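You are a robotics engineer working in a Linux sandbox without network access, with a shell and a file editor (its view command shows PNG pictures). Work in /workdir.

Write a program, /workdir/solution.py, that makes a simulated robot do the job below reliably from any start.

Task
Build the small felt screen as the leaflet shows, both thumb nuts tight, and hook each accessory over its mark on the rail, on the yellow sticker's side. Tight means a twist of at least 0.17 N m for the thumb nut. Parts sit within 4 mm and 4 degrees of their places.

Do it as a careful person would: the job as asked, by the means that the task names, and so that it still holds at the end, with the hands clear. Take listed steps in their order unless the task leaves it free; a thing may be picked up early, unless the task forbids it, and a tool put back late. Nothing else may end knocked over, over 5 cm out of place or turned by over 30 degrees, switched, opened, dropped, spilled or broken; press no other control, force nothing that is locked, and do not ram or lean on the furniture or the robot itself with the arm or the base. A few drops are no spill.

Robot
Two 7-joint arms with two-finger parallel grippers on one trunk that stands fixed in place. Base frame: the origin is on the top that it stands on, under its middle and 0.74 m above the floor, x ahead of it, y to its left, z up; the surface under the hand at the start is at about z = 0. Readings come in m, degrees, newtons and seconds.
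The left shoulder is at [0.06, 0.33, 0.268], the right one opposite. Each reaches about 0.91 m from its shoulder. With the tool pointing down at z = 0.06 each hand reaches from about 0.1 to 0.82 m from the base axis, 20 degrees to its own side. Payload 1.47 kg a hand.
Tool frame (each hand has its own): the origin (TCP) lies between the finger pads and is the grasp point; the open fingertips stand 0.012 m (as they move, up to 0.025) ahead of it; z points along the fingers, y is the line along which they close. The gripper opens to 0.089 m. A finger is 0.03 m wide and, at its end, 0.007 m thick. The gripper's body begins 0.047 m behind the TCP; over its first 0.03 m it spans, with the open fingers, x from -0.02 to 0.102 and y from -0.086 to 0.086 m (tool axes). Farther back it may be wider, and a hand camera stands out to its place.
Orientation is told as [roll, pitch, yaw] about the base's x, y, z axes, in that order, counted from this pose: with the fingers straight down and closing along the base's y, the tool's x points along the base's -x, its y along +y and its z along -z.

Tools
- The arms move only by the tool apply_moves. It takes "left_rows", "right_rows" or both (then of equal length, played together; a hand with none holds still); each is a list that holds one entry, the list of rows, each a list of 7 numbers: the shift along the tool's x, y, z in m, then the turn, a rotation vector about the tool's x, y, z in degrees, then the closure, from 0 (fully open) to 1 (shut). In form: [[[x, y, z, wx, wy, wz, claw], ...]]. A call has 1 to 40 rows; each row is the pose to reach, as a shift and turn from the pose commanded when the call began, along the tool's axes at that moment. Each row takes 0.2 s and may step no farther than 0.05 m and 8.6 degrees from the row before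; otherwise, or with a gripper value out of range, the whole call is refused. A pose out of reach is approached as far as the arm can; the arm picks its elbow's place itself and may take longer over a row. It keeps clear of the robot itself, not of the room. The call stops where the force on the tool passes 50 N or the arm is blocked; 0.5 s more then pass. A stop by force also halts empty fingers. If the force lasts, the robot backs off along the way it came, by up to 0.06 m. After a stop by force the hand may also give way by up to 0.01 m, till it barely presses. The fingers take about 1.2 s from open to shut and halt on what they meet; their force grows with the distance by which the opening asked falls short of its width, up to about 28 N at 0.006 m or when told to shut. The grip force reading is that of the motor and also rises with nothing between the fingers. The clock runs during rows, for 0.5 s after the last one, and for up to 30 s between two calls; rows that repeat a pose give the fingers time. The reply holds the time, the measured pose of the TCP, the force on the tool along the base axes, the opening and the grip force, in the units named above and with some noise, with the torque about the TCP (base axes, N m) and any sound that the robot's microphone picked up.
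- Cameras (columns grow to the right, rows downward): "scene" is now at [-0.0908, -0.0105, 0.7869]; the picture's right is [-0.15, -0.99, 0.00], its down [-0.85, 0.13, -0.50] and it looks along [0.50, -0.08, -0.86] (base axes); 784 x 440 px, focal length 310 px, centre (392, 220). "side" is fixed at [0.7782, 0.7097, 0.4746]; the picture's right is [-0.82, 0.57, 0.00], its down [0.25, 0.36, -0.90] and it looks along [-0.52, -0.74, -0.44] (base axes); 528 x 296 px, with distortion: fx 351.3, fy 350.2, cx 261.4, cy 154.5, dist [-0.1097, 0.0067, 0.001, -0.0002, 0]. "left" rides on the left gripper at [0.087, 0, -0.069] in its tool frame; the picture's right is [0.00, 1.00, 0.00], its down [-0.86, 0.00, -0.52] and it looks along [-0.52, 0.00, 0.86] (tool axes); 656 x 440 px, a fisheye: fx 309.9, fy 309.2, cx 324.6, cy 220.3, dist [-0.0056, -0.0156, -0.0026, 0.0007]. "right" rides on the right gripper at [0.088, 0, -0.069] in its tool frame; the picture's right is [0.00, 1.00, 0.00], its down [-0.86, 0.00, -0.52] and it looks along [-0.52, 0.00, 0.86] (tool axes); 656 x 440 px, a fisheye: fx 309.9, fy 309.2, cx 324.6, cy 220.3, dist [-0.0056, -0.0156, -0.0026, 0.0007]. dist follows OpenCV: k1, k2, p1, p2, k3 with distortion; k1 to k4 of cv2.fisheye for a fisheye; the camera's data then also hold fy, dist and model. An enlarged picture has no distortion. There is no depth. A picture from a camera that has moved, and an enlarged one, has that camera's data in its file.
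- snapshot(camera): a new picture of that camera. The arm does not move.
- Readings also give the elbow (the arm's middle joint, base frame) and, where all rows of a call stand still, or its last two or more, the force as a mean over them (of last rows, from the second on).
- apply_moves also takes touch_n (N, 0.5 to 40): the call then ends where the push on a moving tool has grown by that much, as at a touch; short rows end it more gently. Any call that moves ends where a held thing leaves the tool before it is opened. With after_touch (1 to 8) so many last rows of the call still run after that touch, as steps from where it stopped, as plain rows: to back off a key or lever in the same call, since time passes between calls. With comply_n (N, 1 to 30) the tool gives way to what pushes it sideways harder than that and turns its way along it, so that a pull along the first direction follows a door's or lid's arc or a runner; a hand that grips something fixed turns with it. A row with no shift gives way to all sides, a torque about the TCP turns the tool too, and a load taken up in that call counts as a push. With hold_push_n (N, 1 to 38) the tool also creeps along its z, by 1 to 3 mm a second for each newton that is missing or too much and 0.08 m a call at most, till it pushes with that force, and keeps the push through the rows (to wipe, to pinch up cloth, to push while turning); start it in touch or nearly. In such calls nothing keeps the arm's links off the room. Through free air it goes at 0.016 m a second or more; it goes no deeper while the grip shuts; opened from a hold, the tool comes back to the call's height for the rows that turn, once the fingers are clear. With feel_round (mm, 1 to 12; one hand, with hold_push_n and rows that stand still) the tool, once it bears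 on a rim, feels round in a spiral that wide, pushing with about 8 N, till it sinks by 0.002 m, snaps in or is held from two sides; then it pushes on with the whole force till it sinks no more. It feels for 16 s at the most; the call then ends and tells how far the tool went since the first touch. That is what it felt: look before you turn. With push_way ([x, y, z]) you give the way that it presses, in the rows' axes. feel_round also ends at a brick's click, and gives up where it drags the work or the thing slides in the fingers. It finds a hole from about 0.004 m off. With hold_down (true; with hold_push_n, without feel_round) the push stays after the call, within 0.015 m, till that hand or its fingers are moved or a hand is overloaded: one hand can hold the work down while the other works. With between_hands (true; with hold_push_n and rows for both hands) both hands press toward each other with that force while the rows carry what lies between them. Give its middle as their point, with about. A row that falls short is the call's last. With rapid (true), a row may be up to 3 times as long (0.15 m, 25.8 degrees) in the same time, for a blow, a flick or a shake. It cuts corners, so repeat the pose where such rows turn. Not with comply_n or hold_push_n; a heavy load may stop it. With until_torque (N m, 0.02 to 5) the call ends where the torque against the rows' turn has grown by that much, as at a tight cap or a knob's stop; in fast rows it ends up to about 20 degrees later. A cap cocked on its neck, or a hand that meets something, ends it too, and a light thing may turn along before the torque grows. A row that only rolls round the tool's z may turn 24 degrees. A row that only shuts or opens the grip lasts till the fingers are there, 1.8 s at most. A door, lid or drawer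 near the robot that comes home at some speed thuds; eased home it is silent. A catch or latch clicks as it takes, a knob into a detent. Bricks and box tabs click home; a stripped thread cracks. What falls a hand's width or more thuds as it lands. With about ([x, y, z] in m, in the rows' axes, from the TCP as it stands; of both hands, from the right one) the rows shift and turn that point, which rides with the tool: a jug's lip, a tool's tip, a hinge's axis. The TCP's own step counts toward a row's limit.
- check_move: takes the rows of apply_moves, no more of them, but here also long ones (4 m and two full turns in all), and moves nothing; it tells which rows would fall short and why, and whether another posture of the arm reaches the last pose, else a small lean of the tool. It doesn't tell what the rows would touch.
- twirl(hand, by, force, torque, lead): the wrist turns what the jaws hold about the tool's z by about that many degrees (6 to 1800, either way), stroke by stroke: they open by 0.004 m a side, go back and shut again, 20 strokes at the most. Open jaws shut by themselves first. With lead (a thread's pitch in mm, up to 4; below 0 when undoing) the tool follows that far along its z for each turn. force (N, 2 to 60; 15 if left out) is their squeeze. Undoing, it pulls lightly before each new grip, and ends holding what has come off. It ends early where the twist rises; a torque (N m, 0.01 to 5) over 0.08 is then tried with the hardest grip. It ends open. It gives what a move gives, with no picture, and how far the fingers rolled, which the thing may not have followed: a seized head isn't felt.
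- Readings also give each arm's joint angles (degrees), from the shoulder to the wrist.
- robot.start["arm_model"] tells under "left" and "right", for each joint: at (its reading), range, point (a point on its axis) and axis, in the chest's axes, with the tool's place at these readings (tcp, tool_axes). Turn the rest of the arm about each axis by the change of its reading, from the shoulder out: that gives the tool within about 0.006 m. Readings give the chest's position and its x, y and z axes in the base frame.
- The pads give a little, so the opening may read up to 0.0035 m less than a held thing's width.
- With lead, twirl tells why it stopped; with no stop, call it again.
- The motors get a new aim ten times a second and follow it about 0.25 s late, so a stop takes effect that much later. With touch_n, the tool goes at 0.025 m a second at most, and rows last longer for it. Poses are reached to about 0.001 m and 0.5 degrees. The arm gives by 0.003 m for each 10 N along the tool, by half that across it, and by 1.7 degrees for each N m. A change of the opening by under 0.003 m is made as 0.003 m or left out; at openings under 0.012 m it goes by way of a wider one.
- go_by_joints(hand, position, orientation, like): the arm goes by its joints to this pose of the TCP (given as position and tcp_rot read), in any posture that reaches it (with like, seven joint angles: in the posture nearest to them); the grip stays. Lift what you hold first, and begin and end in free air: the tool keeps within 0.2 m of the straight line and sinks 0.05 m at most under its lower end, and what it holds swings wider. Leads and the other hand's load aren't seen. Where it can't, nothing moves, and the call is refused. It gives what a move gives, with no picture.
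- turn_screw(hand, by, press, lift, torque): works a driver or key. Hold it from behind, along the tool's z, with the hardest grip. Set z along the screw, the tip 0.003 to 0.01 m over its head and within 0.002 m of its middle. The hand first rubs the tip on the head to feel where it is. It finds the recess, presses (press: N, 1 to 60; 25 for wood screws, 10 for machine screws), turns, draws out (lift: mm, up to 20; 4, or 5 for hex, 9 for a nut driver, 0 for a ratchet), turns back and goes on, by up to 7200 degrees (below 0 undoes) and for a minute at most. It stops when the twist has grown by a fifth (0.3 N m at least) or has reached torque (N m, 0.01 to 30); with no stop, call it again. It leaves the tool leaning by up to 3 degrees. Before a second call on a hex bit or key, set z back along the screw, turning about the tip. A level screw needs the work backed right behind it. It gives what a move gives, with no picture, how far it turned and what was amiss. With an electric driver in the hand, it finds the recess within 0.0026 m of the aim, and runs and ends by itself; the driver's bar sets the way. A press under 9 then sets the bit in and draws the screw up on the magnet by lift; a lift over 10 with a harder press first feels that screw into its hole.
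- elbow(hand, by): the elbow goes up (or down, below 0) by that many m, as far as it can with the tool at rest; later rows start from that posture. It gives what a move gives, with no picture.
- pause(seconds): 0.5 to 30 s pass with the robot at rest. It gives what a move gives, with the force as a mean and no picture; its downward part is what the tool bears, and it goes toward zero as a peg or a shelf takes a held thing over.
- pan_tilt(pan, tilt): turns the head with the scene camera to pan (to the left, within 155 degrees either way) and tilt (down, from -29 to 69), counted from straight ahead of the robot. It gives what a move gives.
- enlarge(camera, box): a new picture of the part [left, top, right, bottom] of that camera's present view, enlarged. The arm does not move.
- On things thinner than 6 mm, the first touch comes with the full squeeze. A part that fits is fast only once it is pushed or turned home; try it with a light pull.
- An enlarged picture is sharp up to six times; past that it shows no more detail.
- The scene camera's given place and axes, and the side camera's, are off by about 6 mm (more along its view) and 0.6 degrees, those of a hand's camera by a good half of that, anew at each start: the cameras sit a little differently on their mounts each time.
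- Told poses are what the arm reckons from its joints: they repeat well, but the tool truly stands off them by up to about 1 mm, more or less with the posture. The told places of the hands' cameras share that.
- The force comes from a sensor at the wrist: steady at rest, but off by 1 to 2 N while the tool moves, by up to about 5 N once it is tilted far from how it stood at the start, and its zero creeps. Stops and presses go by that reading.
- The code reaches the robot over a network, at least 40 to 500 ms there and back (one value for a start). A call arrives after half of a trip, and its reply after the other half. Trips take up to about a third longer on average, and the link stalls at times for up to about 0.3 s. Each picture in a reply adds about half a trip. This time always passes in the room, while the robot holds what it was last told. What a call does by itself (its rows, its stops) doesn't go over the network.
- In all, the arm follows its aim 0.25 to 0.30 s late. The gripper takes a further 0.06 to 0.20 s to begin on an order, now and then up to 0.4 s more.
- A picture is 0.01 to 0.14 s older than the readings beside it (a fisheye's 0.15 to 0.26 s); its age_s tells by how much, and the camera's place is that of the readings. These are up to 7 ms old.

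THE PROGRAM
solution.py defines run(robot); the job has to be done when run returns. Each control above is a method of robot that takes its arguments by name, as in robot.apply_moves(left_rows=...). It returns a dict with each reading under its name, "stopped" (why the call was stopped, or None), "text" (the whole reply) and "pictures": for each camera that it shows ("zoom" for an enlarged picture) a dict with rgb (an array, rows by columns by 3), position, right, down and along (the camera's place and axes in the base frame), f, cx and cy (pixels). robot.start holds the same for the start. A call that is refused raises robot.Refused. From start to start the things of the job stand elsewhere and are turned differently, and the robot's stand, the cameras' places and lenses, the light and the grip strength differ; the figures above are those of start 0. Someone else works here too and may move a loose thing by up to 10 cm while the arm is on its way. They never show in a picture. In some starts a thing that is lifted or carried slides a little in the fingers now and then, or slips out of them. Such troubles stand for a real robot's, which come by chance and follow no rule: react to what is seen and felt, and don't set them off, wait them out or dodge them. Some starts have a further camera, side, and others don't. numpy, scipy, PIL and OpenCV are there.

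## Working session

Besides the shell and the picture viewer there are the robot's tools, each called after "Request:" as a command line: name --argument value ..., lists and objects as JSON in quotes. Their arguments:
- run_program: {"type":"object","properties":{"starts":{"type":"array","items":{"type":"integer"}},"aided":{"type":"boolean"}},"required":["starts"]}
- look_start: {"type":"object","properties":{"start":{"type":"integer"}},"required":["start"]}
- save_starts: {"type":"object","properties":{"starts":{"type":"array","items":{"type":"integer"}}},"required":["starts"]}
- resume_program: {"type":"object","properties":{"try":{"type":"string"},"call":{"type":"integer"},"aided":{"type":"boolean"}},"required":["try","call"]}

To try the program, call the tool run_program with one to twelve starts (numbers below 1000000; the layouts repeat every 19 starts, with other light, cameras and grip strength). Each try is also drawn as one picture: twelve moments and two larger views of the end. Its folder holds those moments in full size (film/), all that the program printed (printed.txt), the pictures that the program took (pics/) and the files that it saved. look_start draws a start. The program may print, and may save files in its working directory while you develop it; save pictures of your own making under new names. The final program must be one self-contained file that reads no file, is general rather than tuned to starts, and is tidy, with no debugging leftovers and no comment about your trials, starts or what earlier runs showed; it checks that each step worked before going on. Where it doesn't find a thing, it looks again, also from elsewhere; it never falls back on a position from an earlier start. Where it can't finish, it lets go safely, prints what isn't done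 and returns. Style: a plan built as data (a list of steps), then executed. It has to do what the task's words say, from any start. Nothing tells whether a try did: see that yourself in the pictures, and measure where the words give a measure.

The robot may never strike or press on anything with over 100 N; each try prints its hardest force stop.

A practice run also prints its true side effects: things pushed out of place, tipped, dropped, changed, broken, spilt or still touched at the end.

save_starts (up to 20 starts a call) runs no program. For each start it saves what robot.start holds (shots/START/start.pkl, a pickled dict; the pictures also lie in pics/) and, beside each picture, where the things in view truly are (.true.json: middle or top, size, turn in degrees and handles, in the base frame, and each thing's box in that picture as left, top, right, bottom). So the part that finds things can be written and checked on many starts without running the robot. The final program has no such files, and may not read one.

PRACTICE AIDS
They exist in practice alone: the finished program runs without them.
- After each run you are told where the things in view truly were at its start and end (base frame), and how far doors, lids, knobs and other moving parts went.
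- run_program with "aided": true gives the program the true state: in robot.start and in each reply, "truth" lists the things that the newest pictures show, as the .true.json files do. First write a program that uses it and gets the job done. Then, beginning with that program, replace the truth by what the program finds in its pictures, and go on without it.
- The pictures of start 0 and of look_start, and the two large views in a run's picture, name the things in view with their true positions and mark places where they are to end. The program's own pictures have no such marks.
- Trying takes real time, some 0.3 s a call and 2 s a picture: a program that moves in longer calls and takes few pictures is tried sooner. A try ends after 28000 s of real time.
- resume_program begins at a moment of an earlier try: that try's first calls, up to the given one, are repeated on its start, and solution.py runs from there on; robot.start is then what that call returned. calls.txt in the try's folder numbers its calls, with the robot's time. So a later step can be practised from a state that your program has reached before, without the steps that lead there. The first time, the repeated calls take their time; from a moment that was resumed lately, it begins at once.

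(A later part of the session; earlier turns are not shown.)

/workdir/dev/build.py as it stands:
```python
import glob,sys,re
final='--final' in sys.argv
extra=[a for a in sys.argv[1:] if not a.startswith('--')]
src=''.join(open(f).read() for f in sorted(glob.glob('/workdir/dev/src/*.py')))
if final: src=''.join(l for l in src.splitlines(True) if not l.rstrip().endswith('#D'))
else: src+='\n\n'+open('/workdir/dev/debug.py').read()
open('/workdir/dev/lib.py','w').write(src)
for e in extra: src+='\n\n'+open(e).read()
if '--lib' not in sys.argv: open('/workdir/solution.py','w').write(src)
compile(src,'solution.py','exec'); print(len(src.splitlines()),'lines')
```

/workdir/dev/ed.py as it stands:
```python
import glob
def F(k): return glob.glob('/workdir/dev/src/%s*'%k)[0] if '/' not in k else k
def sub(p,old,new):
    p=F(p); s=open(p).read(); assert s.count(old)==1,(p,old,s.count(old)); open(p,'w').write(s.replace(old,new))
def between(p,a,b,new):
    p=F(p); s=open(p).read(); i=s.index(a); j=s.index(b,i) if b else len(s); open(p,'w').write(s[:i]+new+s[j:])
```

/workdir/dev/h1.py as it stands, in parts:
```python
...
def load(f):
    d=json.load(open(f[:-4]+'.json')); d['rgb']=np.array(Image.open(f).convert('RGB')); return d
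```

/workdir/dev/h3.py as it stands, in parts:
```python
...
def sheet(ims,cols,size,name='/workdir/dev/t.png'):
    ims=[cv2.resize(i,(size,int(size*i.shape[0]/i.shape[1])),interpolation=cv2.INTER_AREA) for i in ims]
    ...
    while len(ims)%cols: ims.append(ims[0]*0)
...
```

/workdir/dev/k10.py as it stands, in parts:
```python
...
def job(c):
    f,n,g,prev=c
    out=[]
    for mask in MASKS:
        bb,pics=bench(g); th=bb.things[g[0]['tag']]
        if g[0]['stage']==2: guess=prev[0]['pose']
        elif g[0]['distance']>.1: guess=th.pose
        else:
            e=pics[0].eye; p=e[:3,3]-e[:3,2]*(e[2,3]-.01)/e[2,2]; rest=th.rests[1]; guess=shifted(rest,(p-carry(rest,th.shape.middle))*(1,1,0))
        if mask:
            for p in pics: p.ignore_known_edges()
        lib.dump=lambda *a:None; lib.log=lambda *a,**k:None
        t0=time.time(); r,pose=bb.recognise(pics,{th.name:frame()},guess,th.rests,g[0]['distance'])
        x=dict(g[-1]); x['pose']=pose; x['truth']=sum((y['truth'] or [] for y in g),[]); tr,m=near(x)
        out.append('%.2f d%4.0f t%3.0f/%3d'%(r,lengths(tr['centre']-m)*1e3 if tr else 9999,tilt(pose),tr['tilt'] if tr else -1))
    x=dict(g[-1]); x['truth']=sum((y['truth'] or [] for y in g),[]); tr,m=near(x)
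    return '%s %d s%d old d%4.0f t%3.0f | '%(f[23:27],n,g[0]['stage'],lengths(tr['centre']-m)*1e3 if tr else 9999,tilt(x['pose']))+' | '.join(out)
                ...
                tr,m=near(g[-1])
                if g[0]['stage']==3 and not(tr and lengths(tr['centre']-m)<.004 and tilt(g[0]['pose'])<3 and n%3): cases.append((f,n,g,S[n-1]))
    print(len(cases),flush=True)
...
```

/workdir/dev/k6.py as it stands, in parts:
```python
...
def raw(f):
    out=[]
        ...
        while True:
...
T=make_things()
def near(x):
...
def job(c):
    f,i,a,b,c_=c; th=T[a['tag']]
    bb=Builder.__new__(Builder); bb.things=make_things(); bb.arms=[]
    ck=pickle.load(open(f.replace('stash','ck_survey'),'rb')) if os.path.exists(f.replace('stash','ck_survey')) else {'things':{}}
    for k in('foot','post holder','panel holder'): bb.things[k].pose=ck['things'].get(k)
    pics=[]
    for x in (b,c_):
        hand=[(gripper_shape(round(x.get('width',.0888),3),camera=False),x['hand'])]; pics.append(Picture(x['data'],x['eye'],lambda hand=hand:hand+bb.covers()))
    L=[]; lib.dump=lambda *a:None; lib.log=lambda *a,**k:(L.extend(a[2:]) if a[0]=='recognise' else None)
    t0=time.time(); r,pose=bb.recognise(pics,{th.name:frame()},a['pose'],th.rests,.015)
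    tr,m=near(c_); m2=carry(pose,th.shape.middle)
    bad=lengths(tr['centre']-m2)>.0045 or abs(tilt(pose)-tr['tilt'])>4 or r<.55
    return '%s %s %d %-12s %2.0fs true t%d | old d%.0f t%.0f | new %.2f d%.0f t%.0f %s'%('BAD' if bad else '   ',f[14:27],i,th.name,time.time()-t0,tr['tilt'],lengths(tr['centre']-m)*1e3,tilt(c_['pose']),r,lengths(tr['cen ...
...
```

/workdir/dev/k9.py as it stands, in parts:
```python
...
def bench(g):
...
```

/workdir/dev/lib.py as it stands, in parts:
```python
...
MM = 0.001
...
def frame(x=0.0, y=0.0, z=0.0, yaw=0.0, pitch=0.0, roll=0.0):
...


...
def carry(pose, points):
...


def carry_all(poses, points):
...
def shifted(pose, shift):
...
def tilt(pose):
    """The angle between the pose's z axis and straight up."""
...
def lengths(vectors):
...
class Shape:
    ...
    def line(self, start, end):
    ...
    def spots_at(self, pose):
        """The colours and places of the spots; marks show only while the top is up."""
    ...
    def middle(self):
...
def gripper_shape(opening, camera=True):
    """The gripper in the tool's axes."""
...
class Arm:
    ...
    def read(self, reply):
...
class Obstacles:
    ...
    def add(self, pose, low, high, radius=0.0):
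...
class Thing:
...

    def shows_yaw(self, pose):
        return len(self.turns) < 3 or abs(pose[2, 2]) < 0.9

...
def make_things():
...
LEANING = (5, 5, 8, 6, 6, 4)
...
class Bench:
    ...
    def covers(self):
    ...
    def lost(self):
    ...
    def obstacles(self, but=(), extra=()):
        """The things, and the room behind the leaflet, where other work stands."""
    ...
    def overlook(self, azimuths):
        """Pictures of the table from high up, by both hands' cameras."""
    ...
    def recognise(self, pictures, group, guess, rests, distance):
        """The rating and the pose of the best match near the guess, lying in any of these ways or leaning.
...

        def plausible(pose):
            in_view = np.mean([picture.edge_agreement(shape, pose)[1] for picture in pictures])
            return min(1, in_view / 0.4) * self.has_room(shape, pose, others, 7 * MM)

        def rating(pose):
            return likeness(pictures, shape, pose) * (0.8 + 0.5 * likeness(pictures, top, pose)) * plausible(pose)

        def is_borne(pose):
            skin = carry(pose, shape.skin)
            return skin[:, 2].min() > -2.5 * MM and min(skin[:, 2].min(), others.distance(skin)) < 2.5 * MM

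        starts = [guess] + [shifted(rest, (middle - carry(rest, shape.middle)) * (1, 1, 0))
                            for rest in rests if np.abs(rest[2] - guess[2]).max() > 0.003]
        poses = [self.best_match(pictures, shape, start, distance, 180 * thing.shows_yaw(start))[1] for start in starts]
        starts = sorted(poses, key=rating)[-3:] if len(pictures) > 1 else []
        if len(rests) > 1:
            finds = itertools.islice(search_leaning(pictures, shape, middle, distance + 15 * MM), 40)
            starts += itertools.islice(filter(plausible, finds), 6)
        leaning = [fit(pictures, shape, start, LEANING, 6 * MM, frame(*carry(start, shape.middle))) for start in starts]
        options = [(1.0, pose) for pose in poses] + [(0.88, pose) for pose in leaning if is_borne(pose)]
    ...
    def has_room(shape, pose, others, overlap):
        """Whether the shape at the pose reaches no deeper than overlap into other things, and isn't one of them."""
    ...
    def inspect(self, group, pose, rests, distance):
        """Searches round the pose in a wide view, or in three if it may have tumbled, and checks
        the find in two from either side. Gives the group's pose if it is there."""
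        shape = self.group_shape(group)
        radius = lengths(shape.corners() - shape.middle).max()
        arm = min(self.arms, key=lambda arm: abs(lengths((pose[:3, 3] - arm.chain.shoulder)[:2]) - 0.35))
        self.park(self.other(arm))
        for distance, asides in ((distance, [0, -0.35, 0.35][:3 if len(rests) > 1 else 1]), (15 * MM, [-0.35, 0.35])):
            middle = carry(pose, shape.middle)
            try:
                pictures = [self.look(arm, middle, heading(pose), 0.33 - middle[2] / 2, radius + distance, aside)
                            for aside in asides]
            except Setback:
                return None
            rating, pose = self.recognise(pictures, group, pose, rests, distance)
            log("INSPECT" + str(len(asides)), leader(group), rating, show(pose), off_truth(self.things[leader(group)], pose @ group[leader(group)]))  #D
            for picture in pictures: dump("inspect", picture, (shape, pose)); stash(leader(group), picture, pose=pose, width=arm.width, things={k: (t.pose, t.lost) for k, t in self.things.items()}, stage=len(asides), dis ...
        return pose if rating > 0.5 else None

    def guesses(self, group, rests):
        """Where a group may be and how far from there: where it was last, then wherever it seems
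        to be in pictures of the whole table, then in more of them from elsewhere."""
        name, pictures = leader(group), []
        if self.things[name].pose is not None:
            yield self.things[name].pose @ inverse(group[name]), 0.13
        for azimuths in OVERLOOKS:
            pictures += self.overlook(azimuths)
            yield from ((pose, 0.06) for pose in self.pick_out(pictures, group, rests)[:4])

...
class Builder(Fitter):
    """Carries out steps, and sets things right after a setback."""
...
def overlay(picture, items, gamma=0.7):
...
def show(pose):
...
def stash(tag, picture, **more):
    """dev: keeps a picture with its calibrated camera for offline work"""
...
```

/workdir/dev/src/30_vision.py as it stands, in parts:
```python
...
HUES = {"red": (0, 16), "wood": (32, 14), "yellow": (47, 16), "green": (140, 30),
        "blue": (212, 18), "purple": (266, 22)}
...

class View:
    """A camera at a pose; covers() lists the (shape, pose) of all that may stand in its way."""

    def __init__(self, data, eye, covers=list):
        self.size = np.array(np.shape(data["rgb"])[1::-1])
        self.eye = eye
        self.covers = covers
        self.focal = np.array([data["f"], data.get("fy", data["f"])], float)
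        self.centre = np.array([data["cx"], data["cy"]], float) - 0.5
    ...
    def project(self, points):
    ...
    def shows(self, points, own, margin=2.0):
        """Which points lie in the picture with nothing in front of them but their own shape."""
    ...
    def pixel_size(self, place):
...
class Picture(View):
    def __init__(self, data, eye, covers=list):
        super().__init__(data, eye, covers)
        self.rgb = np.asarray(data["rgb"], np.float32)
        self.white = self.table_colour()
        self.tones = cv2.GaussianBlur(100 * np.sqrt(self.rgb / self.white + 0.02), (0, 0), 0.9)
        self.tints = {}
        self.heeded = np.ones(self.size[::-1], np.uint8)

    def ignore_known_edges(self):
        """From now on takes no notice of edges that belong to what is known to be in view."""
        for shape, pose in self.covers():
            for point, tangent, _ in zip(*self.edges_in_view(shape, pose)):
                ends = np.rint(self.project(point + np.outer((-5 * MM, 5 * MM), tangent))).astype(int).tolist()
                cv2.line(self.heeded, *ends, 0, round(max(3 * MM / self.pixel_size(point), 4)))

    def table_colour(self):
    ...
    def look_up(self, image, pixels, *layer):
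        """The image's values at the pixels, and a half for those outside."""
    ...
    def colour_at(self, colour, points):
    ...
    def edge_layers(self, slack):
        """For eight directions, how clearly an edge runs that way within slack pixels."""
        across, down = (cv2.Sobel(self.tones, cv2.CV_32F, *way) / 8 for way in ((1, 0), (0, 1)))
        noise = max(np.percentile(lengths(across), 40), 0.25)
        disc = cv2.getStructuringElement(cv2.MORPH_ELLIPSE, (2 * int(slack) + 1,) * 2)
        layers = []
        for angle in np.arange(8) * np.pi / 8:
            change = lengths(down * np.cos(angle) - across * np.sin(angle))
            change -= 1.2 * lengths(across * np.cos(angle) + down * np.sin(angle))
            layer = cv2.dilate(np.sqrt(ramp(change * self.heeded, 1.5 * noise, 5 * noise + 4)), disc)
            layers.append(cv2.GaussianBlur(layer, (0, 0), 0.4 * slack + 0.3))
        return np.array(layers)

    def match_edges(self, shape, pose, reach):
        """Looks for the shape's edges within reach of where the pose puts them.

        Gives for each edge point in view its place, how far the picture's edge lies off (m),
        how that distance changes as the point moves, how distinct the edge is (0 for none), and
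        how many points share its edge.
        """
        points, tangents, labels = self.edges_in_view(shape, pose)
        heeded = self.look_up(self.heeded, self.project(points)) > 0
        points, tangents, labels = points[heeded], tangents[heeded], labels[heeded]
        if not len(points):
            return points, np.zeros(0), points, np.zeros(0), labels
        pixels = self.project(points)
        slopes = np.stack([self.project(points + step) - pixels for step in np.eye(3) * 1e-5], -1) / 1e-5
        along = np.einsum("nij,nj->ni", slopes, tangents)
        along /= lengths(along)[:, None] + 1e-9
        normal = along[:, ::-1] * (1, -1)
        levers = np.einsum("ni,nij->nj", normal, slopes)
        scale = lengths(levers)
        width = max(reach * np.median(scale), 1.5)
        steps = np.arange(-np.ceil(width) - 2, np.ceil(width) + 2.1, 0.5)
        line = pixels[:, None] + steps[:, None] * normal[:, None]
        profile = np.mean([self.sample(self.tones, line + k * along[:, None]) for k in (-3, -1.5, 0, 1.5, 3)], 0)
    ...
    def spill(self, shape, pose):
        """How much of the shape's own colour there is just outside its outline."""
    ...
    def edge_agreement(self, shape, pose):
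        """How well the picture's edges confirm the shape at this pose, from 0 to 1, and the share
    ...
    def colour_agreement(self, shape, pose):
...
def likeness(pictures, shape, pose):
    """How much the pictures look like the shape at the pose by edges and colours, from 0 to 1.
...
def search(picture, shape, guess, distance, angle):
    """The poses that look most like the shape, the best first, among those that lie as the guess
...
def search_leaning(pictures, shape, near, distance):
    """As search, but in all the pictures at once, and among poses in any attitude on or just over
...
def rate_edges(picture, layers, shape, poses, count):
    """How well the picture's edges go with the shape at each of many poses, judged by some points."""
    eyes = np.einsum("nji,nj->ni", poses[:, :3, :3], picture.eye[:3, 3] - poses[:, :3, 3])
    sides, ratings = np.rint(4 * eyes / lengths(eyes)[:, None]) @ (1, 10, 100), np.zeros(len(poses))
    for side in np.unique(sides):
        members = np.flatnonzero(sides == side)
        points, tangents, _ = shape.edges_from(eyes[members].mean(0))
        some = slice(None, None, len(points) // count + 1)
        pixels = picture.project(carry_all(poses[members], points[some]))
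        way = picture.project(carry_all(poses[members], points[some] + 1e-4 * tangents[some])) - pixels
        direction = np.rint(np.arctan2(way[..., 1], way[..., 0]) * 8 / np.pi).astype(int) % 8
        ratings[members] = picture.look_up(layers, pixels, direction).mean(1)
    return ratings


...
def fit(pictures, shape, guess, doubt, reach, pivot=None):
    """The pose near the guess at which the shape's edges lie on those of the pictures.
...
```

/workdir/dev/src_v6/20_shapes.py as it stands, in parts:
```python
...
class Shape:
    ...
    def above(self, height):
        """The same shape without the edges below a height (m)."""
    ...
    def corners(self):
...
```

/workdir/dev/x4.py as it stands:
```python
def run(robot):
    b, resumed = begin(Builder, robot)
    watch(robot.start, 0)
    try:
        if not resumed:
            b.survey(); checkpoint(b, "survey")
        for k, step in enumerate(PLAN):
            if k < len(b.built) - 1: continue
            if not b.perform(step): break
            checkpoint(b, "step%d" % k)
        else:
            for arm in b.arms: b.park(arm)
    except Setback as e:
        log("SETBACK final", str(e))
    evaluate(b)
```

View /workdir/dev/t.png

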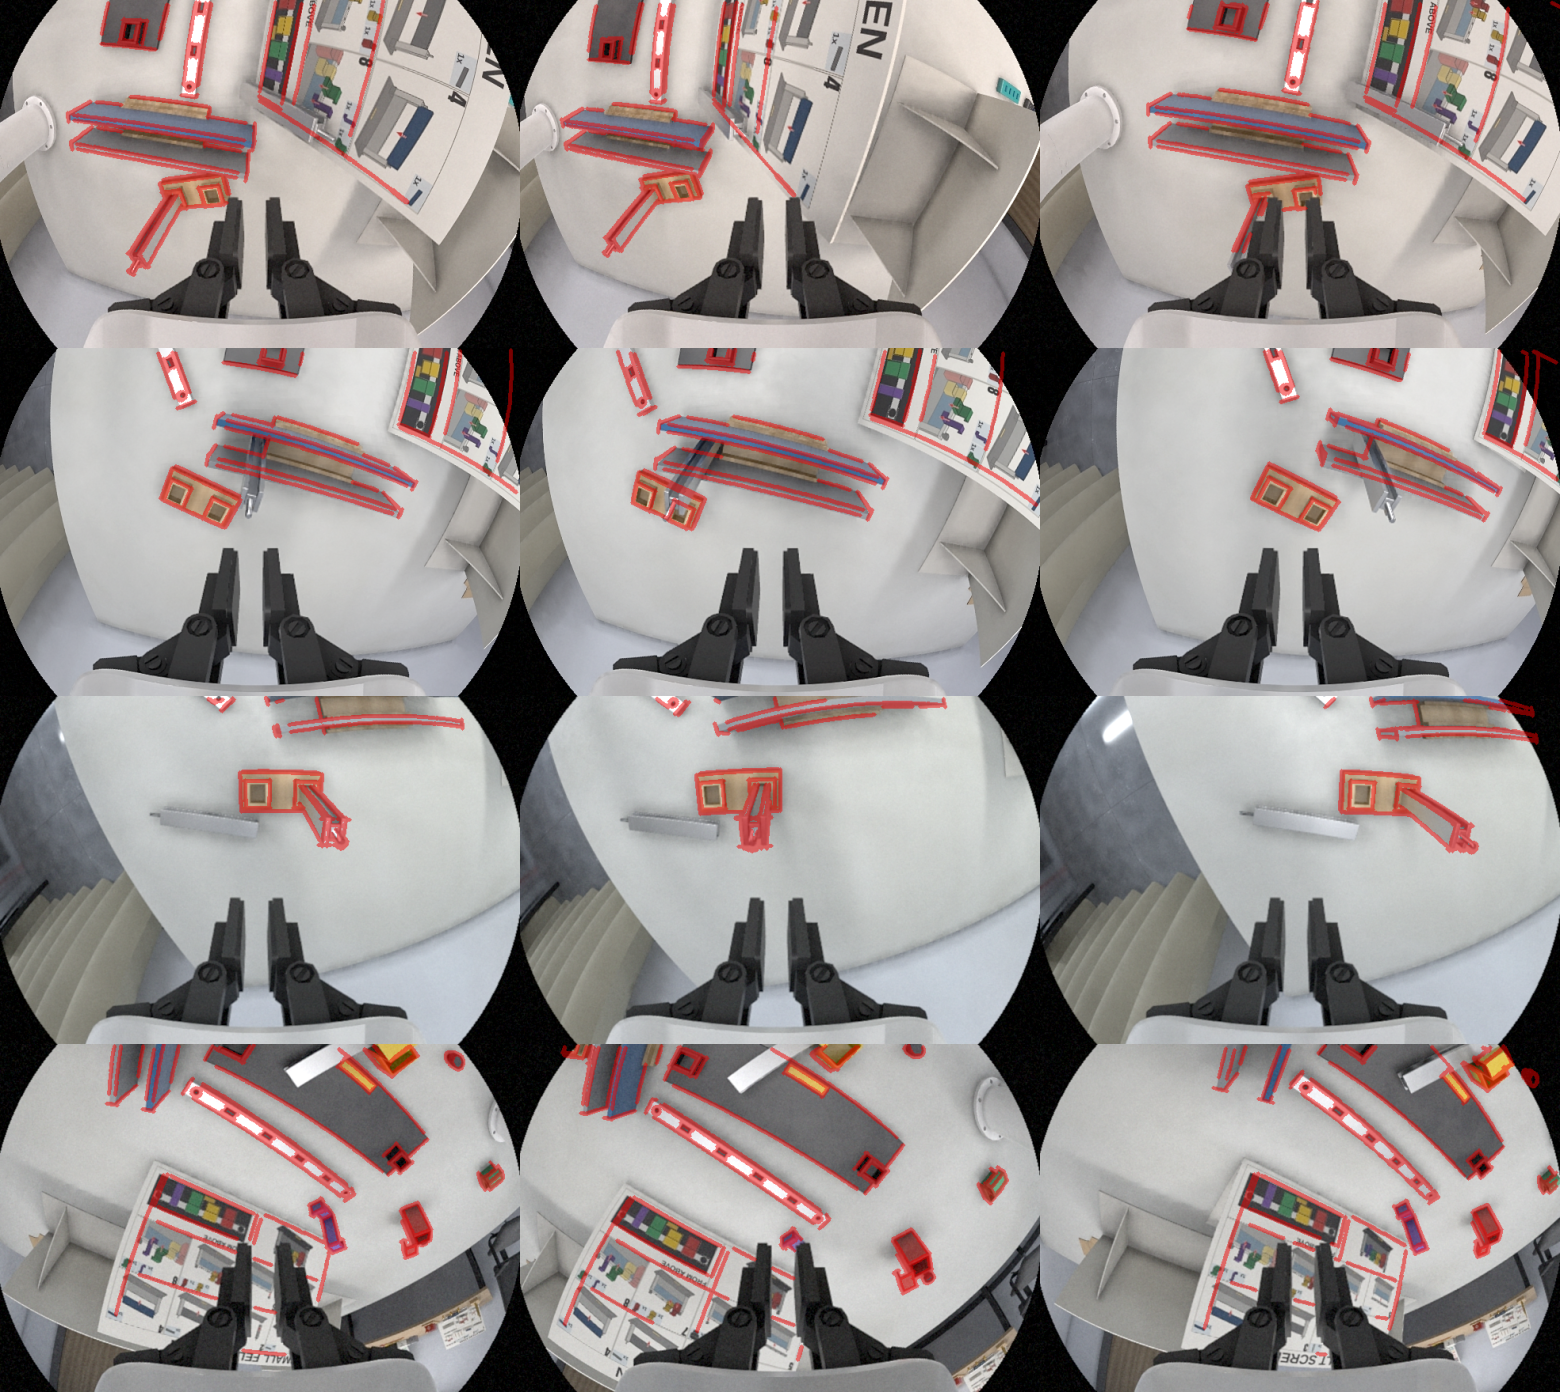

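```bash
cd /workdir && python3 - <<'E'
import sys; sys.path.insert(0,'dev')
from ed import *
sub('30','''class View:''','''def directions(ways):
    """Which of eight directions each of the ways takes in a picture."""
    return np.rint(np.arctan2(ways[..., 1], ways[..., 0]) * 8 / np.pi).astype(int) % 8


class View:''')
sub('30','''np.ones(self.size[::-1], np.uint8)

    def ignore''','''np.ones((8, *self.size[::-1]), np.uint8)

    def ignore''')
sub('30','''                ends = np.rint(self.project(point + np.outer((-5 * MM, 5 * MM), tangent))).astype(int).tolist()
                cv2.line(self.heeded, *ends, 0, round(max(3 * MM / self.pixel_size(point), 4)))
''','''                ends = self.project(point + np.outer((-5 * MM, 5 * MM), tangent))
                width = round(max(3 * MM / self.pixel_size(point), 4))
                for layer in (directions(ends[1] - ends[0]) + (-1, 0, 1)) % 8:
                    cv2.line(self.heeded[layer], *np.rint(ends).astype(int).tolist(), 0, width)
''')
sub('30','''        for angle in np.arange(8) * np.pi / 8:
''','''        for angle, heeded in zip(np.arange(8) * np.pi / 8, self.heeded):
''')
sub('30','change * self.heeded','change * heeded')
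sub('30','''        heeded = self.look_up(self.heeded, self.project(points)) > 0
''','''        pixels = self.project(points)
        heeded = self.look_up(self.heeded, pixels, directions(self.project(points + 1e-4 * tangents) - pixels)) > 0
''')
sub('30','''        points, tangents, labels = points[heeded], tangents[heeded], labels[heeded]
''','''        points, tangents, labels, pixels = points[heeded], tangents[heeded], labels[heeded], pixels[heeded]
''')
sub('30','''        pixels = self.project(points)
        slopes =''','''        slopes =''')
sub('30','''        direction = np.rint(np.arctan2(way[..., 1], way[..., 0]) * 8 / np.pi).astype(int) % 8
        ratings[members] = picture.look_up(layers, pixels, direction).mean(1)''','''        ratings[members] = picture.look_up(layers, pixels, directions(way)).mean(1)''')
E
cd dev && python3 build.py --lib >/dev/null; python3 - <<'E'
s=open('k10.py').read()
s=s.replace("if g[0]['stage']==3 and not(tr and lengths(tr['centre']-m)<.004 and tilt(g[0]['pose'])<3 and n%3): cases","if (g[0]['stage']==3 and tr and (lengths(tr['centre']-m)>.004 or 3<tilt(g[0]['pose'])<80 or n==20) and not('start59' in f and n>22)) or (g[0]['stage']==2 and tr and (lengths(tr['centre']-m)>.003 or tilt(g[0]['pose'])>3)): cases")
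s=s.replace("th.rests,g[0]['distance'])","th.rests,max(.025,g[0]['distance']))")
open('k10.py','w').write(s)
E
time timeout 570 python3 k10.py
```

```text
51
104/ 20 s3 old d   2 t 90 | 0.56 d   2 t 90/ 90
104/ 21 s2 old d   1 t 90 | 0.92 d   1 t 90/ 90
104/ 25 s2 old d   2 t 90 | 0.69 d   2 t 90/ 90
107/ 20 s3 old d  21 t 90 | 0.41 d   2 t 90/ 90
107/ 21 s2 old d   1 t 91 | 0.68 d   1 t 90/ 90
107/ 23 s2 old d   0 t 90 | 0.64 d   0 t 90/ 90
107/ 25 s2 old d   1 t 90 | 0.60 d   1 t 90/ 90
112/ 18 s3 old d   1 t  9 | 0.68 d   2 t  8/  9
112/ 19 s2 old d   1 t  9 | 1.11 d   1 t  9/  9
112/ 20 s3 old d   1 t  0 | 0.70 d   1 t  0/  0
113/ 20 s3 old d   1 t  0 | 0.64 d   1 t  0/  0
114/ 18 s3 old d   1 t  8 | 0.72 d   1 t  8/  8
114/ 19 s2 old d   0 t  8 | 1.08 d   0 t  8/  8
114/ 20 s3 old d 130 t123 | 0.50 d   1 t 30/ 30
114/ 21 s2 old d 144 t 90 | 0.48 d 110 t142/  9
115/ 20 s3 old d   2 t  0 | 0.80 d   1 t 91/ 90
115/ 23 s2 old d   1 t 90 | 0.63 d   1 t 90/ 90
116/ 20 s3 old d 112 t 90 | 0.39 d   2 t  0/ 13
116/ 21 s2 old d 115 t 88 | 0.28 d 112 t 90/ 13
116/ 22 s3 old d  12 t  0 | 0.37 d  14 t 10/ 13
116/ 23 s2 old d   2 t 13 | 1.04 d   2 t 13/ 13
117/ 20 s3 old d  24 t 90 | 0.74 d   2 t 90/ 90
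117/ 21 s2 old d  24 t 90 | 0.55 d  11 t 90/ 90
117/ 23 s2 old d   2 t 90 | 0.63 d   2 t 90/ 90
118/ 18 s3 old d  21 t 90 | 0.58 d  21 t 90/ 90
118/ 19 s2 old d   7 t 94 | 0.72 d   6 t 94/ 90
118/ 20 s3 old d   1 t  0 | 0.81 d   0 t  0/  0
118/ 23 s2 old d   2 t 90 | 0.75 d   1 t 90/ 90
120/ 19 s2 old d   1 t 90 | 0.58 d   2 t 90/ 90
120/ 20 s3 old d   1 t 90 | 0.60 d   1 t  0/  0
120/ 21 s2 old d   4 t 88 | 1.08 d   1 t  0/  0
120/ 23 s2 old d  37 t 84 | 0.59 d  23 t 84/ 96
120/ 25 s2 old d   3 t 96 | 0.55 d   3 t 96/ 96
59/s 19 s2 old d  13 t  0 | 0.40 d  41 t 90/ 90
59/s 20 s3 old d1150 t 90 | 0.31 d1192 t 90/  0
59/s 21 s2 old d1098 t 90 | 0.33 d1098 t 90/  0
59/s 22 s3 old d 512 t  0 | 0.10 d 739 t  0/ 90
59/s 23 s2 old d 500 t 88 | 0.37 d 497 t 87/ 90
59/s 25 s2 old d 553 t  3 | 0.36 d 581 t  1/ 90
59/s 27 s2 old d 325 t112 | 0.22 d 325 t103/  0
59/s 31 s2 old d 253 t151 | 0.35 d 261 t 32/  0
59/s 33 s2 old d 258 t110 | 0.11 d 223 t 90/  0
59/s 35 s2 old d 235 t 88 | 0.08 d 238 t 77/  0
74/s 18 s3 old d  23 t 90 | 0.52 d  23 t 90/ 90
74/s 19 s2 old d   0 t 90 | 0.96 d   0 t 90/ 90
74/s 22 s3 old d   0 t  9 | 0.75 d   0 t  9/  9
74/s 23 s2 old d   0 t  9 | 1.09 d   0 t  9/  9
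real	9m30.021s
user	0m0.717s
sys	0m0.435s
```

```bash
cd /workdir && python3 - <<'E'
import sys; sys.path.insert(0,'dev')
from ed import *
sub('50','''        for distance, asides in ((distance, [0, -0.35, 0.35][:3 if len(rests) > 1 else 1]), (15 * MM, [-0.35, 0.35])):
''','''        sides, tumbled = [-0.35, 0.35], len(rests) > 1
        stages = [(distance, [0, *sides]), (25 * MM, sides)] if tumbled else [(distance, [0]), (15 * MM, sides)]
        for distance, asides in stages:
''')
sub('50','''            rating, pose = self.recognise(pictures, group, pose, rests, distance)
''','''            for picture in pictures if tumbled else []:
                picture.ignore_known_edges()
            rating, pose = self.recognise(pictures, group, pose, rests, distance)
''')
sub('50','''            pictures += self.overlook(azimuths)
            yield from''','''            for picture in self.overlook(azimuths):
                picture.ignore_known_edges()
                pictures.append(picture)
            yield from''')
E
cat > dev/k12.py <<'E'
from k6 import *
import k6
plain=Builder.recognise
def rec(self,pics,*a):
    for p in pics: p.ignore_known_edges()
    return plain(self,pics,*a[:-1],.025)
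Builder.recognise=rec
if __name__=='__main__':
    cases=[]; seen=set()
    for f in sorted(glob.glob('/workdir/runs/*/stash.pkl')):
        if '/045' in f: continue
        st=raw(f); i=0
        while i+2<len(st):
            a,b,c=st[i:i+3]
            if a['tag']==b['tag']==c['tag'] and 'pose' in c and np.array_equal(b['pose'],c['pose']) and not np.array_equal(a['pose'],b['pose']):
                if a['tag'] in T and T[a['tag']].grips and 'post' not in a['tag']:
                    tr,m=near(c)
                    if tr and lengths(tr['centre']-m)<.04 and tr['tilt']>2 and (f,tuple(tr['centre'])) not in seen:
                        seen.add((f,tuple(tr['centre']))); cases.append((f,i,a,b,c))
                i+=3
            else: i+=1
    print(len(cases),flush=True)
    n=0
    for o in Pool(2).imap(job,cases):
        n+=1
        if o.startswith('BAD'): print(o[:190],flush=True)
    print('done',n)
E
cd dev && python3 build.py --lib >/dev/null; time timeout 560 python3 k12.py
```

```text
8
BAD 038_start35/s 3 card pocket  15s true t90 | old d8 t90 | new 0.25 d6 t90 0.25:90 0.12:0 0.20:65 0.20:90 0.16:90 0.08:138 0.14:180 0.19L90 0.25L91
BAD 040_start55/s 33 pen cup      19s true t90 | old d16 t90 | new 0.68 d48 t112 0.24:90 0.12:0 0.15:72 0.20:90 0.05:90 0.18:157 0.25:180 0.13L94 0.26L179 0.50L90 0.68L112
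BAD 044_start113/ 33 headset hook 13s true t90 | old d1 t90 | new 0.26 d2 t90 0.26:90 0.12:0 0.15:67 0.15:90 0.11:90 0.14:135 0.07:180 0.14L65 0.24L90
done 8
real	1m8.254s
user	1m55.925s
sys	0m3.782s
```

```bash
cd /workdir/dev && sed 's/    for p in pics: p.ignore_known_edges()/    pass/; s/,.025)/,.015)/' k12.py > k13.py && timeout 560 python3 k13.py
```

```text
8
BAD 038_start35/s 3 card pocket  11s true t90 | old d8 t90 | new 0.23 d8 t90 0.23:90 0.07:0 0.13:65 0.14:90 0.17:90 0.08:138 0.17:180 0.13L91 0.13L21
BAD 040_start55/s 33 pen cup      17s true t90 | old d16 t90 | new 0.50 d1 t90 0.26:90 0.14:0 0.11:72 0.17:90 0.05:90 0.20:157 0.26:180 0.26L179 0.24L93 0.49L90 0.50L90 0.40L138 0.38L145
done 8
```

```bash
cd /workdir/dev && cat > k14.py <<'E'
from k6 import *
ims=[]
for f,i in (('044_start113',33),('040_start55',33),('038_start35',3)):
    f='/workdir/runs/%s/stash.pkl'%f; a,b,c=raw(f)[i:i+3]; th=T[a['tag']]
    bb=Builder.__new__(Builder); bb.things=make_things(); bb.arms=[]
    ck=pickle.load(open(f.replace('stash','ck_survey'),'rb')) if os.path.exists(f.replace('stash','ck_survey')) else {'things':{}}
    for k in('foot','post holder','panel holder'): bb.things[k].pose=ck['things'].get(k)
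    for x in (b,c):
        hand=[(gripper_shape(round(x.get('width',.0888),3),camera=False),x['hand'])]; p=Picture(x['data'],x['eye'],lambda hand=hand:hand+bb.covers())
        r0=p.edge_agreement(th.shape,c['pose']); p.ignore_known_edges(); print(r0,p.edge_agreement(th.shape,c['pose']))
        im=overlay(p,[(th.shape,c['pose'])]); m=p.heeded.min(0)==0; im[m]=im[m]*.5+(120,0,0); ims.append(im)
sheet(ims,3,450)
E
python3 k14.py
```

```text
(np.float32(0.20532939), 0.9876543209876543) (np.float32(0.20532939), 0.9876543209876543)
(np.float32(0.26444086), 1.0) (np.float32(0.25505075), 0.9873949579831933)
(np.float32(0.28166515), 1.0) (np.float32(0.28166515), 1.0)
(np.float32(0.40466753), 1.0) (np.float32(0.40466753), 1.0)
(np.float32(0.37366202), 1.0) (np.float32(0.37366202), 1.0)
(np.float32(0.18328534), 1.0) (np.float32(0.18328534), 1.0)
```

View /workdir/dev/t.png

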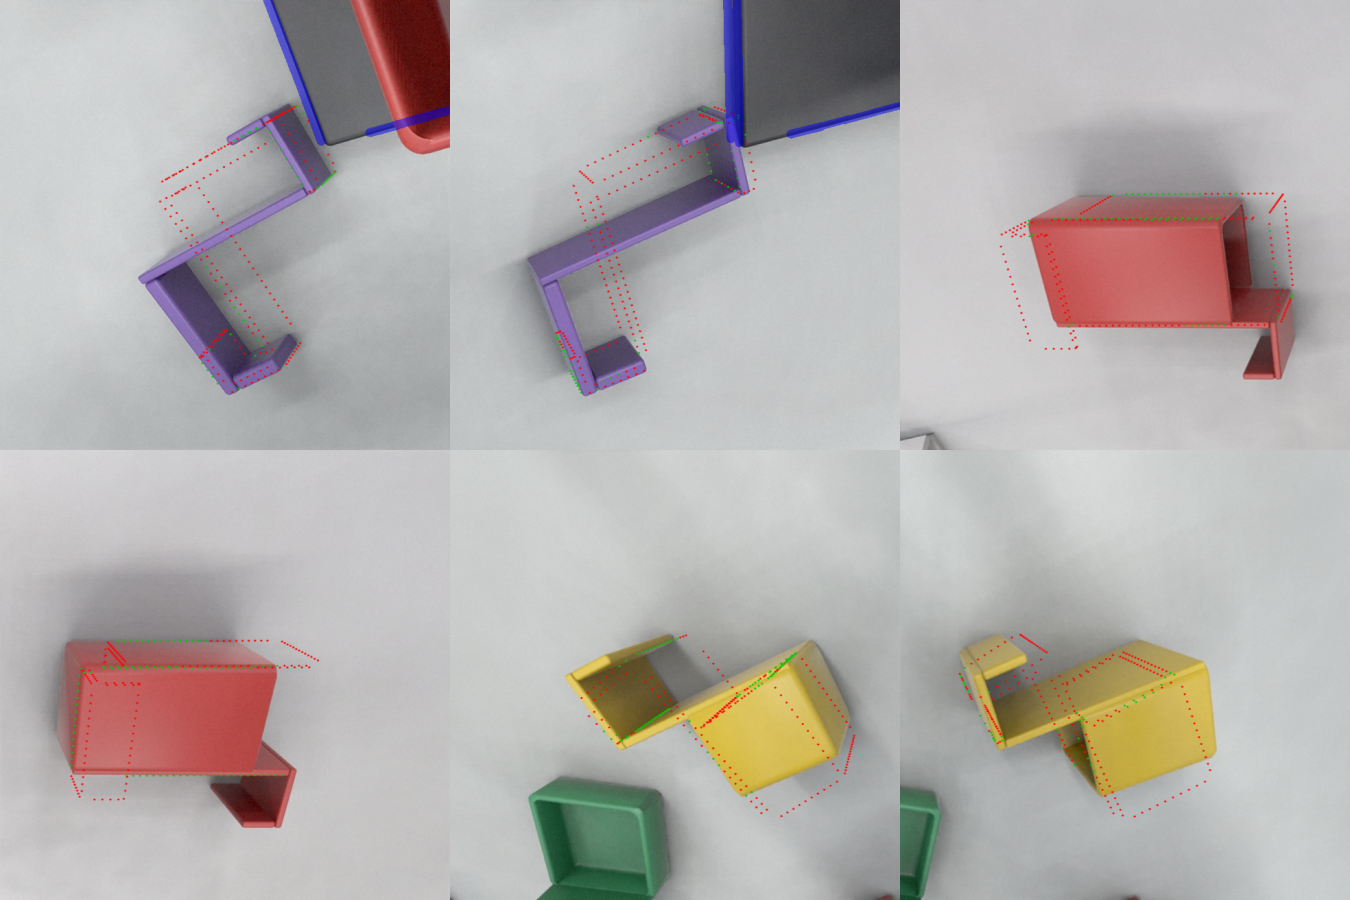

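```bash
cd /workdir && python3 - <<'E'
import sys; sys.path.insert(0,'dev')
from ed import *
between('30','def search(picture','    batches = np.array_split','''def search(picture, shape, guess, distance, angle):
    """The poses that look most like the shape, the best first, among those that lie as the guess
    does but have their middle shifted over the table by up to distance and are turned by up to angle."""
    (colour, spot), *spots = shape.spots_at(guess)
    anchor = carry(guess, spot)
    step = np.clip(distance / 12, 1 * MM, 3.5 * MM)
    radius = lengths((carry(guess, shape.points) - anchor)[:, :2]).max()
    turns = np.linspace(-angle, angle, 2 * int(np.radians(angle) * radius / step / 1.3) + 1)
    turned = np.array([frame(yaw=turn) @ shifted(guess, -anchor) for turn in turns])
    anchors = (carry(guess, shape.middle) - carry_all(turned, shape.middle[None])[:, 0])[:, :2]
    ticks = [np.arange(row.min() - distance, row.max() + distance + step / 2, step) for row in anchors.T]
    places = np.stack(np.meshgrid(*ticks, anchor[2:]), -1).reshape(-1, 3)
    places = places[picture.colour_at(colour, places) > 0.3]
    if distance > 0.05:
        places = places[picture.shows(places, shape) & (places[:, 0] > 0.03)]

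    def sift(batch):
        """The places and turns at which the spots have about the right colours, and how much they miss."""
        place, turn = np.nonzero(np.abs(places[batch, None, :2] - anchors).max(-1) < distance + step)
        place, misses = batch[place], np.zeros(len(place))
        for index, (colour, spot) in enumerate(spots):
            misses += 1 - picture.colour_at(colour, places[place] + carry_all(turned, spot[None])[turn, 0])
            keep = misses < 1.2 + 0.3 * index
            place, turn, misses = place[keep], turn[keep], misses[keep]
        return place, turn, misses

''')
E
cd dev && python3 build.py --lib >/dev/null; time timeout 560 python3 k12.py
```

```text
8
BAD 040_start55/s 33 pen cup      18s true t90 | old d16 t90 | new 0.68 d48 t112 0.24:90 0.12:0 0.13:72 0.20:90 0.51:90 0.19:156 0.21:180 0.23L179 0.32L92 0.50L90 0.50L90 0.68L112
done 8
real	1m6.512s
user	2m2.307s
sys	0m2.978s
```

```bash
cd /workdir/dev && cat > k14.py <<'E'
from k6 import *
ims=[]
f='/workdir/runs/040_start55/stash.pkl'; a,b,c=raw(f)[33:36]; th=T[a['tag']]
bb=Builder.__new__(Builder); bb.things=make_things(); bb.arms=[]
pics=[]
for x in (b,c):
    hand=[(gripper_shape(round(x.get('width',.0888),3),camera=False),x['hand'])]; pics.append(Picture(x['data'],x['eye'],lambda hand=hand:hand+bb.covers()))
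lib.dump=lambda *a:None
r,pose=bb.recognise(pics,{th.name:frame()},a['pose'],th.rests,.025)
r2,pose2=bb.recognise(pics,{th.name:frame()},a['pose'],th.rests,.015)
top=th.shape.above(th.shape.corners()[:,2].max()-.021)
for r,q in ((r,pose),(r2,pose2)):
    print(r,lib.show(q),likeness(pics,th.shape,q),likeness(pics,top,q),[p.colour_agreement(th.shape,q) for p in pics],[p.spill(th.shape,q) for p in pics])
    for p in pics: ims.append(overlay(p,[(th.shape,q)]))
sheet(ims,4,400)
E
python3 k14.py; grep -n "def accessory_shape" -A42 src/20_shapes.py
```

```text
0.6815155755498384 (610.2 443.5 54.0 | -114.01 -24.78 86.04) 0.5928308982054787 0.6991904693659237 [np.float32(0.8888889), np.float32(1.0)] [np.float32(0.5268237), np.float32(0.5539719)]
0.594476933326863 (531.8 400.5 23.0 | 89.71 -89.95 165.51) 0.5426552054791074 0.5909932027722924 [np.float32(0.8480327), np.float32(0.9963828)] [np.float32(0.0), np.float32(0.0)]
201:def accessory_shape(colour, width, height, depth, rim):
202-    """The origin lies under the middle of the hook's gap, and y points to the hook's lip."""
203-    shape, xs, front = Shape(colour), span(0, width - 2 if rim else width), -13.9 - depth
204-    shape.box(xs, (-13.5, 13.5), (height - 3, height), "top", 0.2)
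205-    shape.box(xs, (-13.5, -10.5), (0, height - 3), "sides", 0.2)
206-    shape.box(xs, (10.5, 13.5), (height - 17, height - 3), "bottom sides", 0.2)
207-    for x in xs:
208-        shape.line((x * 0.99, -10, height - 2.8), (x * 0.99, 10, height - 2.8))
209-    if rim:
210-        shape.box(span(0, width), (front, -13.5), (0, rim), "top bottom")
211-        shape.rectangle(span(0, width - 4.6), (front + 2.3, -15.8), rim - 0.2)
212-        for x in span(0, width - 0.8):
213-            shape.line((x, front + 0.4, 0), (x, front + 0.4, rim))
214-    else:
215-        shape.box(span(0, width - 2), (front + 5.5, -13.5), (0, 5.5), "top bottom", 0.2)
216-        shape.box(xs, (front, front + 5.5), (0, 24.3), inset=0.2)
217-    across = (4 - width / 2, width / 2 - 4)
218-    shape.paint(colour, (0,), (0,), (height,))
219-    shape.paint(colour, across, (front + 4, -18), (rim or 6,))
220-    shape.paint(colour, across, (9, -9), (height,))
221-    shape.paint(colour, across, (front + 4, -15), (4,))
222-    return shape
223-
224-
225-def post_holder_shape():
226-    shape = Shape()
227-    shape.box(span(0, 60), span(0, 120), (0, 12), "top bottom")
228-    for y in (-35, 35):
229-        shape.rectangle(span(0, 39.7), span(y, 33.7), 27.85)
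230-        for side in (-1, 1):
231-            shape.box(span(side * 17, 6), span(y, 34), (12, 28), "")
232-            shape.box(span(0, 40), span(y + side * 14, 6), (12, 28), "")
233-    shape.paint("wood", (0,), (0,), (12,))
234-    shape.paint("wood", (-25, 25), (-54, 54, 0), (12,))
235-    return shape
236-
237-
238-def panel_holder_shape():
239-    shape = Shape()
240-    shape.box(span(0, 140), span(0, 80), (0, 12), "bottom")
241-    for y in (-33, -15, 15, 33):
242-        shape.box(span(0, 140), span(y, 8), (12, 28), "")
243-    return shape
```

View /workdir/dev/t.png

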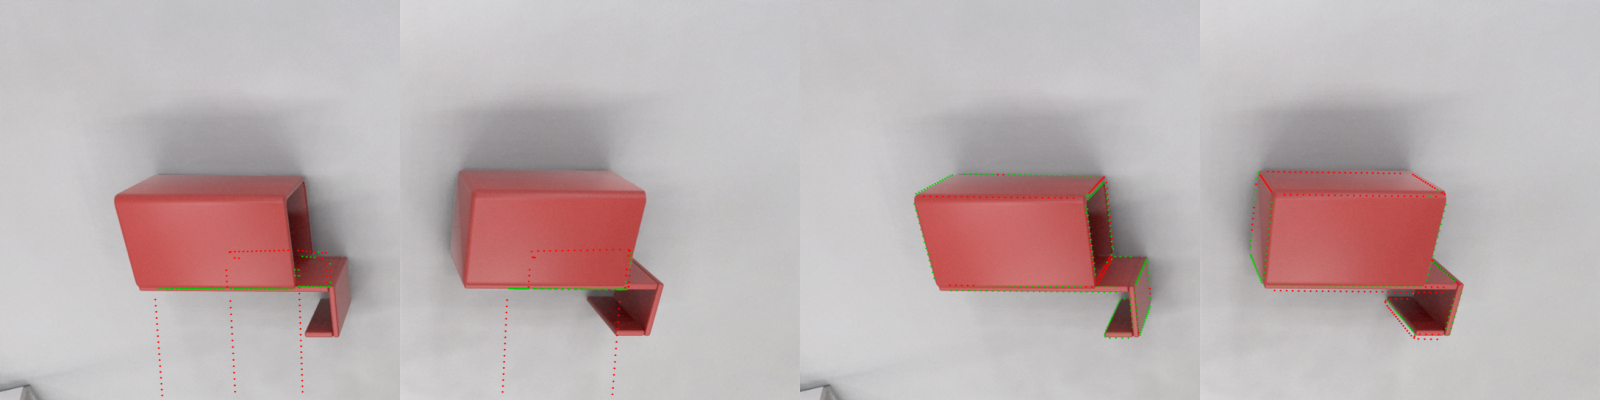

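```bash
cd /workdir && python3 - <<'E'
import sys; sys.path.insert(0,'dev')
from ed import *
between('50','        def plausible(pose):','        starts = [guess] + [shifted','''        def plausible(pose):
            in_view = np.mean([picture.edge_agreement(shape, pose)[1] for picture in pictures])
            spill = np.mean([picture.spill(shape, pose) for picture in pictures]) if shape.colour in HUES else 0
            return min(1, in_view / 0.4) * (1 - spill) * self.has_room(shape, pose, others, 7 * MM)

        def rating(pose):
            return likeness(pictures, shape, pose) * (0.8 + 0.5 * likeness(pictures, top, pose)) * plausible(pose)

        def is_borne(pose):
            skin = carry(pose, shape.skin)
            lowest = skin[:, 2].min()
            return lowest > -2.5 * MM and (others.distance(skin) < 4 * MM or (lowest < 2.5 * MM and thing.lies_flat(pose)))

''')
sub('45','''    def shows_yaw(self''','''    def lies_flat(self, pose):
        """Whether the pose is turned about as it is when the thing rests on the table."""
        return any((pose @ frame(yaw=turn))[2, :3] @ rest[2, :3] > 0.96 for turn in self.turns for rest in self.rests)

    def shows_yaw(self''')
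E
cd dev && python3 build.py --lib >/dev/null; time timeout 560 python3 k12.py; python3 - <<'E'
s=open('k10.py').read()
s=s.replace("if (g[0]['stage']==3 and tr and","if (f[23:27],n) in [('114/',20),('116/',20),('116/',22),('116/',23),('117/',21),('118/',18),('118/',19),('120/',23),('120/',24),('120/',25),('59/s',18),('74/s',18),('74/s',22),('74/s',24),('112/',18),('107/',20)] or 0 and (g[0]['stage']==3 and tr and").replace("or (g[0]['stage']==2 and tr","or 0 and (g[0]['stage']==2 and tr")
open('k10.py','w').write(s)
E
timeout 450 python3 k10.py
```

```text
8
BAD 040_start55/s 33 pen cup      18s true t90 | old d16 t90 | new 0.51 d1 t90 0.21:90 0.10:0 0.11:72 0.16:90 0.51:90 0.14:156 0.16:180 0.29L92 0.50L90 0.50L90
done 8
16
107/ 20 s3 old d  21 t 90 | 0.70 d   1 t 90/ 90
112/ 18 s3 old d   1 t  9 | 0.68 d   2 t  8/  9
114/ 20 s3 old d 130 t123 | 0.49 d 101 t 90/ 30
116/ 20 s3 old d 112 t 90 | 0.39 d   2 t  0/ 13
116/ 22 s3 old d  12 t  0 | 0.37 d  14 t 10/ 13
116/ 23 s2 old d   2 t 13 | 1.04 d   2 t 13/ 13
117/ 21 s2 old d  24 t 90 | 0.62 d   2 t 90/ 90
118/ 18 s3 old d  21 t 90 | 0.56 d  20 t 90/ 90
118/ 19 s2 old d   7 t 94 | 0.68 d   2 t 90/ 90
120/ 23 s2 old d  37 t 84 | 0.59 d  23 t 84/ 96
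120/ 24 s3 old d   3 t 96 | 0.37 d  26 t 97/ 96
120/ 25 s2 old d   3 t 96 | 0.56 d   3 t 96/ 96
59/s 18 s3 old d   3 t  1 | 0.34 d   7 t 90/ 90
74/s 18 s3 old d  23 t 90 | 0.52 d  23 t 90/ 90
74/s 22 s3 old d   0 t  9 | 0.75 d   0 t  9/  9
74/s 24 s3 old d 134 t 90 | 0.31 d 291 t137/ 97
real	1m6.558s
user	2m0.411s
sys	0m3.641s
```

```bash
cd /workdir/dev && grep -n "def leaflet_shape" -A22 src/20_shapes.py; cat > k14.py <<'E'
from k9 import *
g=stages('/workdir/runs/045_start114/stash.pkl')[20]; bb,pics=bench(g); th=bb.things[g[0]['tag']]
for p in pics: p.ignore_known_edges()
lib.dump=lambda *a:None
others=bb.obstacles(bb.lost()); shape=th.shape
for s in itertools.islice(search_leaning(pics,shape,carry(th.pose,shape.middle),.145),8):
    p=fit(pics,shape,s,LEANING,6*MM,frame(*carry(s,shape.middle))); sk=carry(p,shape.skin)
    print(np.round(carry(p,shape.middle)*1e3),'%.0f'%tilt(p),'%.2f'%likeness(pics,shape,p),'%.1f %.1f'%(sk[:,2].min()*1e3,others.distance(sk)*1e3))
print(lib.show(bb.things['leaflet'].pose))
E
python3 k14.py; grep -h "leaflet" ../runs/045_start114/log.txt | head -3
```

```text
246:def leaflet_shape():
247-    """The leaning sheet with its printed frames, on the steps of a solid wedge; y runs to its back."""
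248-    shape, sheet = Shape(), Shape()
249-    sheet.rectangle((10, 192), (18, 75), 0)
250-    sheet.rectangle((-197, 0, 197), (10, 275), 0)
251-    sheet.rectangle((-197, 197), (98, 187), 0)
252-    for colour, x in (("green", 120), ("red", 52), ("yellow", 86), ("purple", 155)):
253-        sheet.paint(colour, (x,), (42,), (0,))
254-    sheet.paint("dark", (22, 180), (28,), (0,))
255-    sheet.paint("light", (-180, -20), (30, 80), (0,))
256-    shape.include(sheet, frame(0, -97.5 * MM, 0, roll=62))
257-    for low in range(0, 265, 22):
258-        shape.box(span(0, 420), (-96.5 + (low + 22) * 0.53, 96.5), (low, low + 22), "")
259-    return shape
260-
261-
262-def fingertip_reach(opening):
263-    """How far the fingertips stand ahead of the TCP."""
264-    return np.sqrt(0.055 ** 2 - (opening / 2 - 0.009) ** 2) - 0.0298
265-
266-
267-@functools.lru_cache(None)
268-def gripper_shape(opening, camera=True):
[ 538. -220.   81.] 30 0.54 -0.8 0.0
[ 539. -224.   79.] 32 0.51 -3.8 -3.8
[ 517. -129.   10.] 90 0.55 -3.1 -10.4
[ 548. -128.   20.] 90 0.00 4.1 -11.0
[ 539. -219.   85.] 28 0.49 2.7 1.9
[ 523. -146.   30.] 84 0.38 7.1 -9.6
[ 579. -131.   14.] 86 0.00 -4.3 -11.0
[ 543. -140.   46.] 89 0.38 32.6 -11.0
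(594.2 -30.2 0.0 | 0.01 -0.01 -87.18)
  TRUE leaflet [592, -33, 133, -88, 0] call 0
pick out leaflet 1.01 (594.2 -30.2 0.0 | 0.01 -0.01 -87.18)
```

```bash
cd /workdir && python3 - <<'E'
import sys; sys.path.insert(0,'dev')
from ed import *
sub('50','''            spill = np.mean([picture.spill(shape, pose) for picture in pictures]) if shape.colour in HUES else 0
            return min(1, in_view / 0.4) * (1 - spill) * self.has_room(shape, pose, others, 7 * MM)
''','''            spill = np.mean([picture.spill(shape, pose) for picture in pictures])
            outline = 1.2 - spill if shape.colour in HUES else 1
            return min(1, in_view / 0.4) * outline * self.has_room(shape, pose, others, 7 * MM)
''')
E
python3 dev/build.py dev/x4.py; cat dev/build.py; wc -l solution.py
```

```text
2420 lines
import glob,sys,re
final='--final' in sys.argv
extra=[a for a in sys.argv[1:] if not a.startswith('--')]
src=''.join(open(f).read() for f in sorted(glob.glob('/workdir/dev/src/*.py')))
if final: src=''.join(l for l in src.splitlines(True) if not l.rstrip().endswith('#D'))
else: src+='\n\n'+open('/workdir/dev/debug.py').read()
open('/workdir/dev/lib.py','w').write(src)
for e in extra: src+='\n\n'+open(e).read()
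if '--lib' not in sys.argv: open('/workdir/solution.py','w').write(src)
compile(src,'solution.py','exec'); print(len(src.splitlines()),'lines')
2420 solution.py
```

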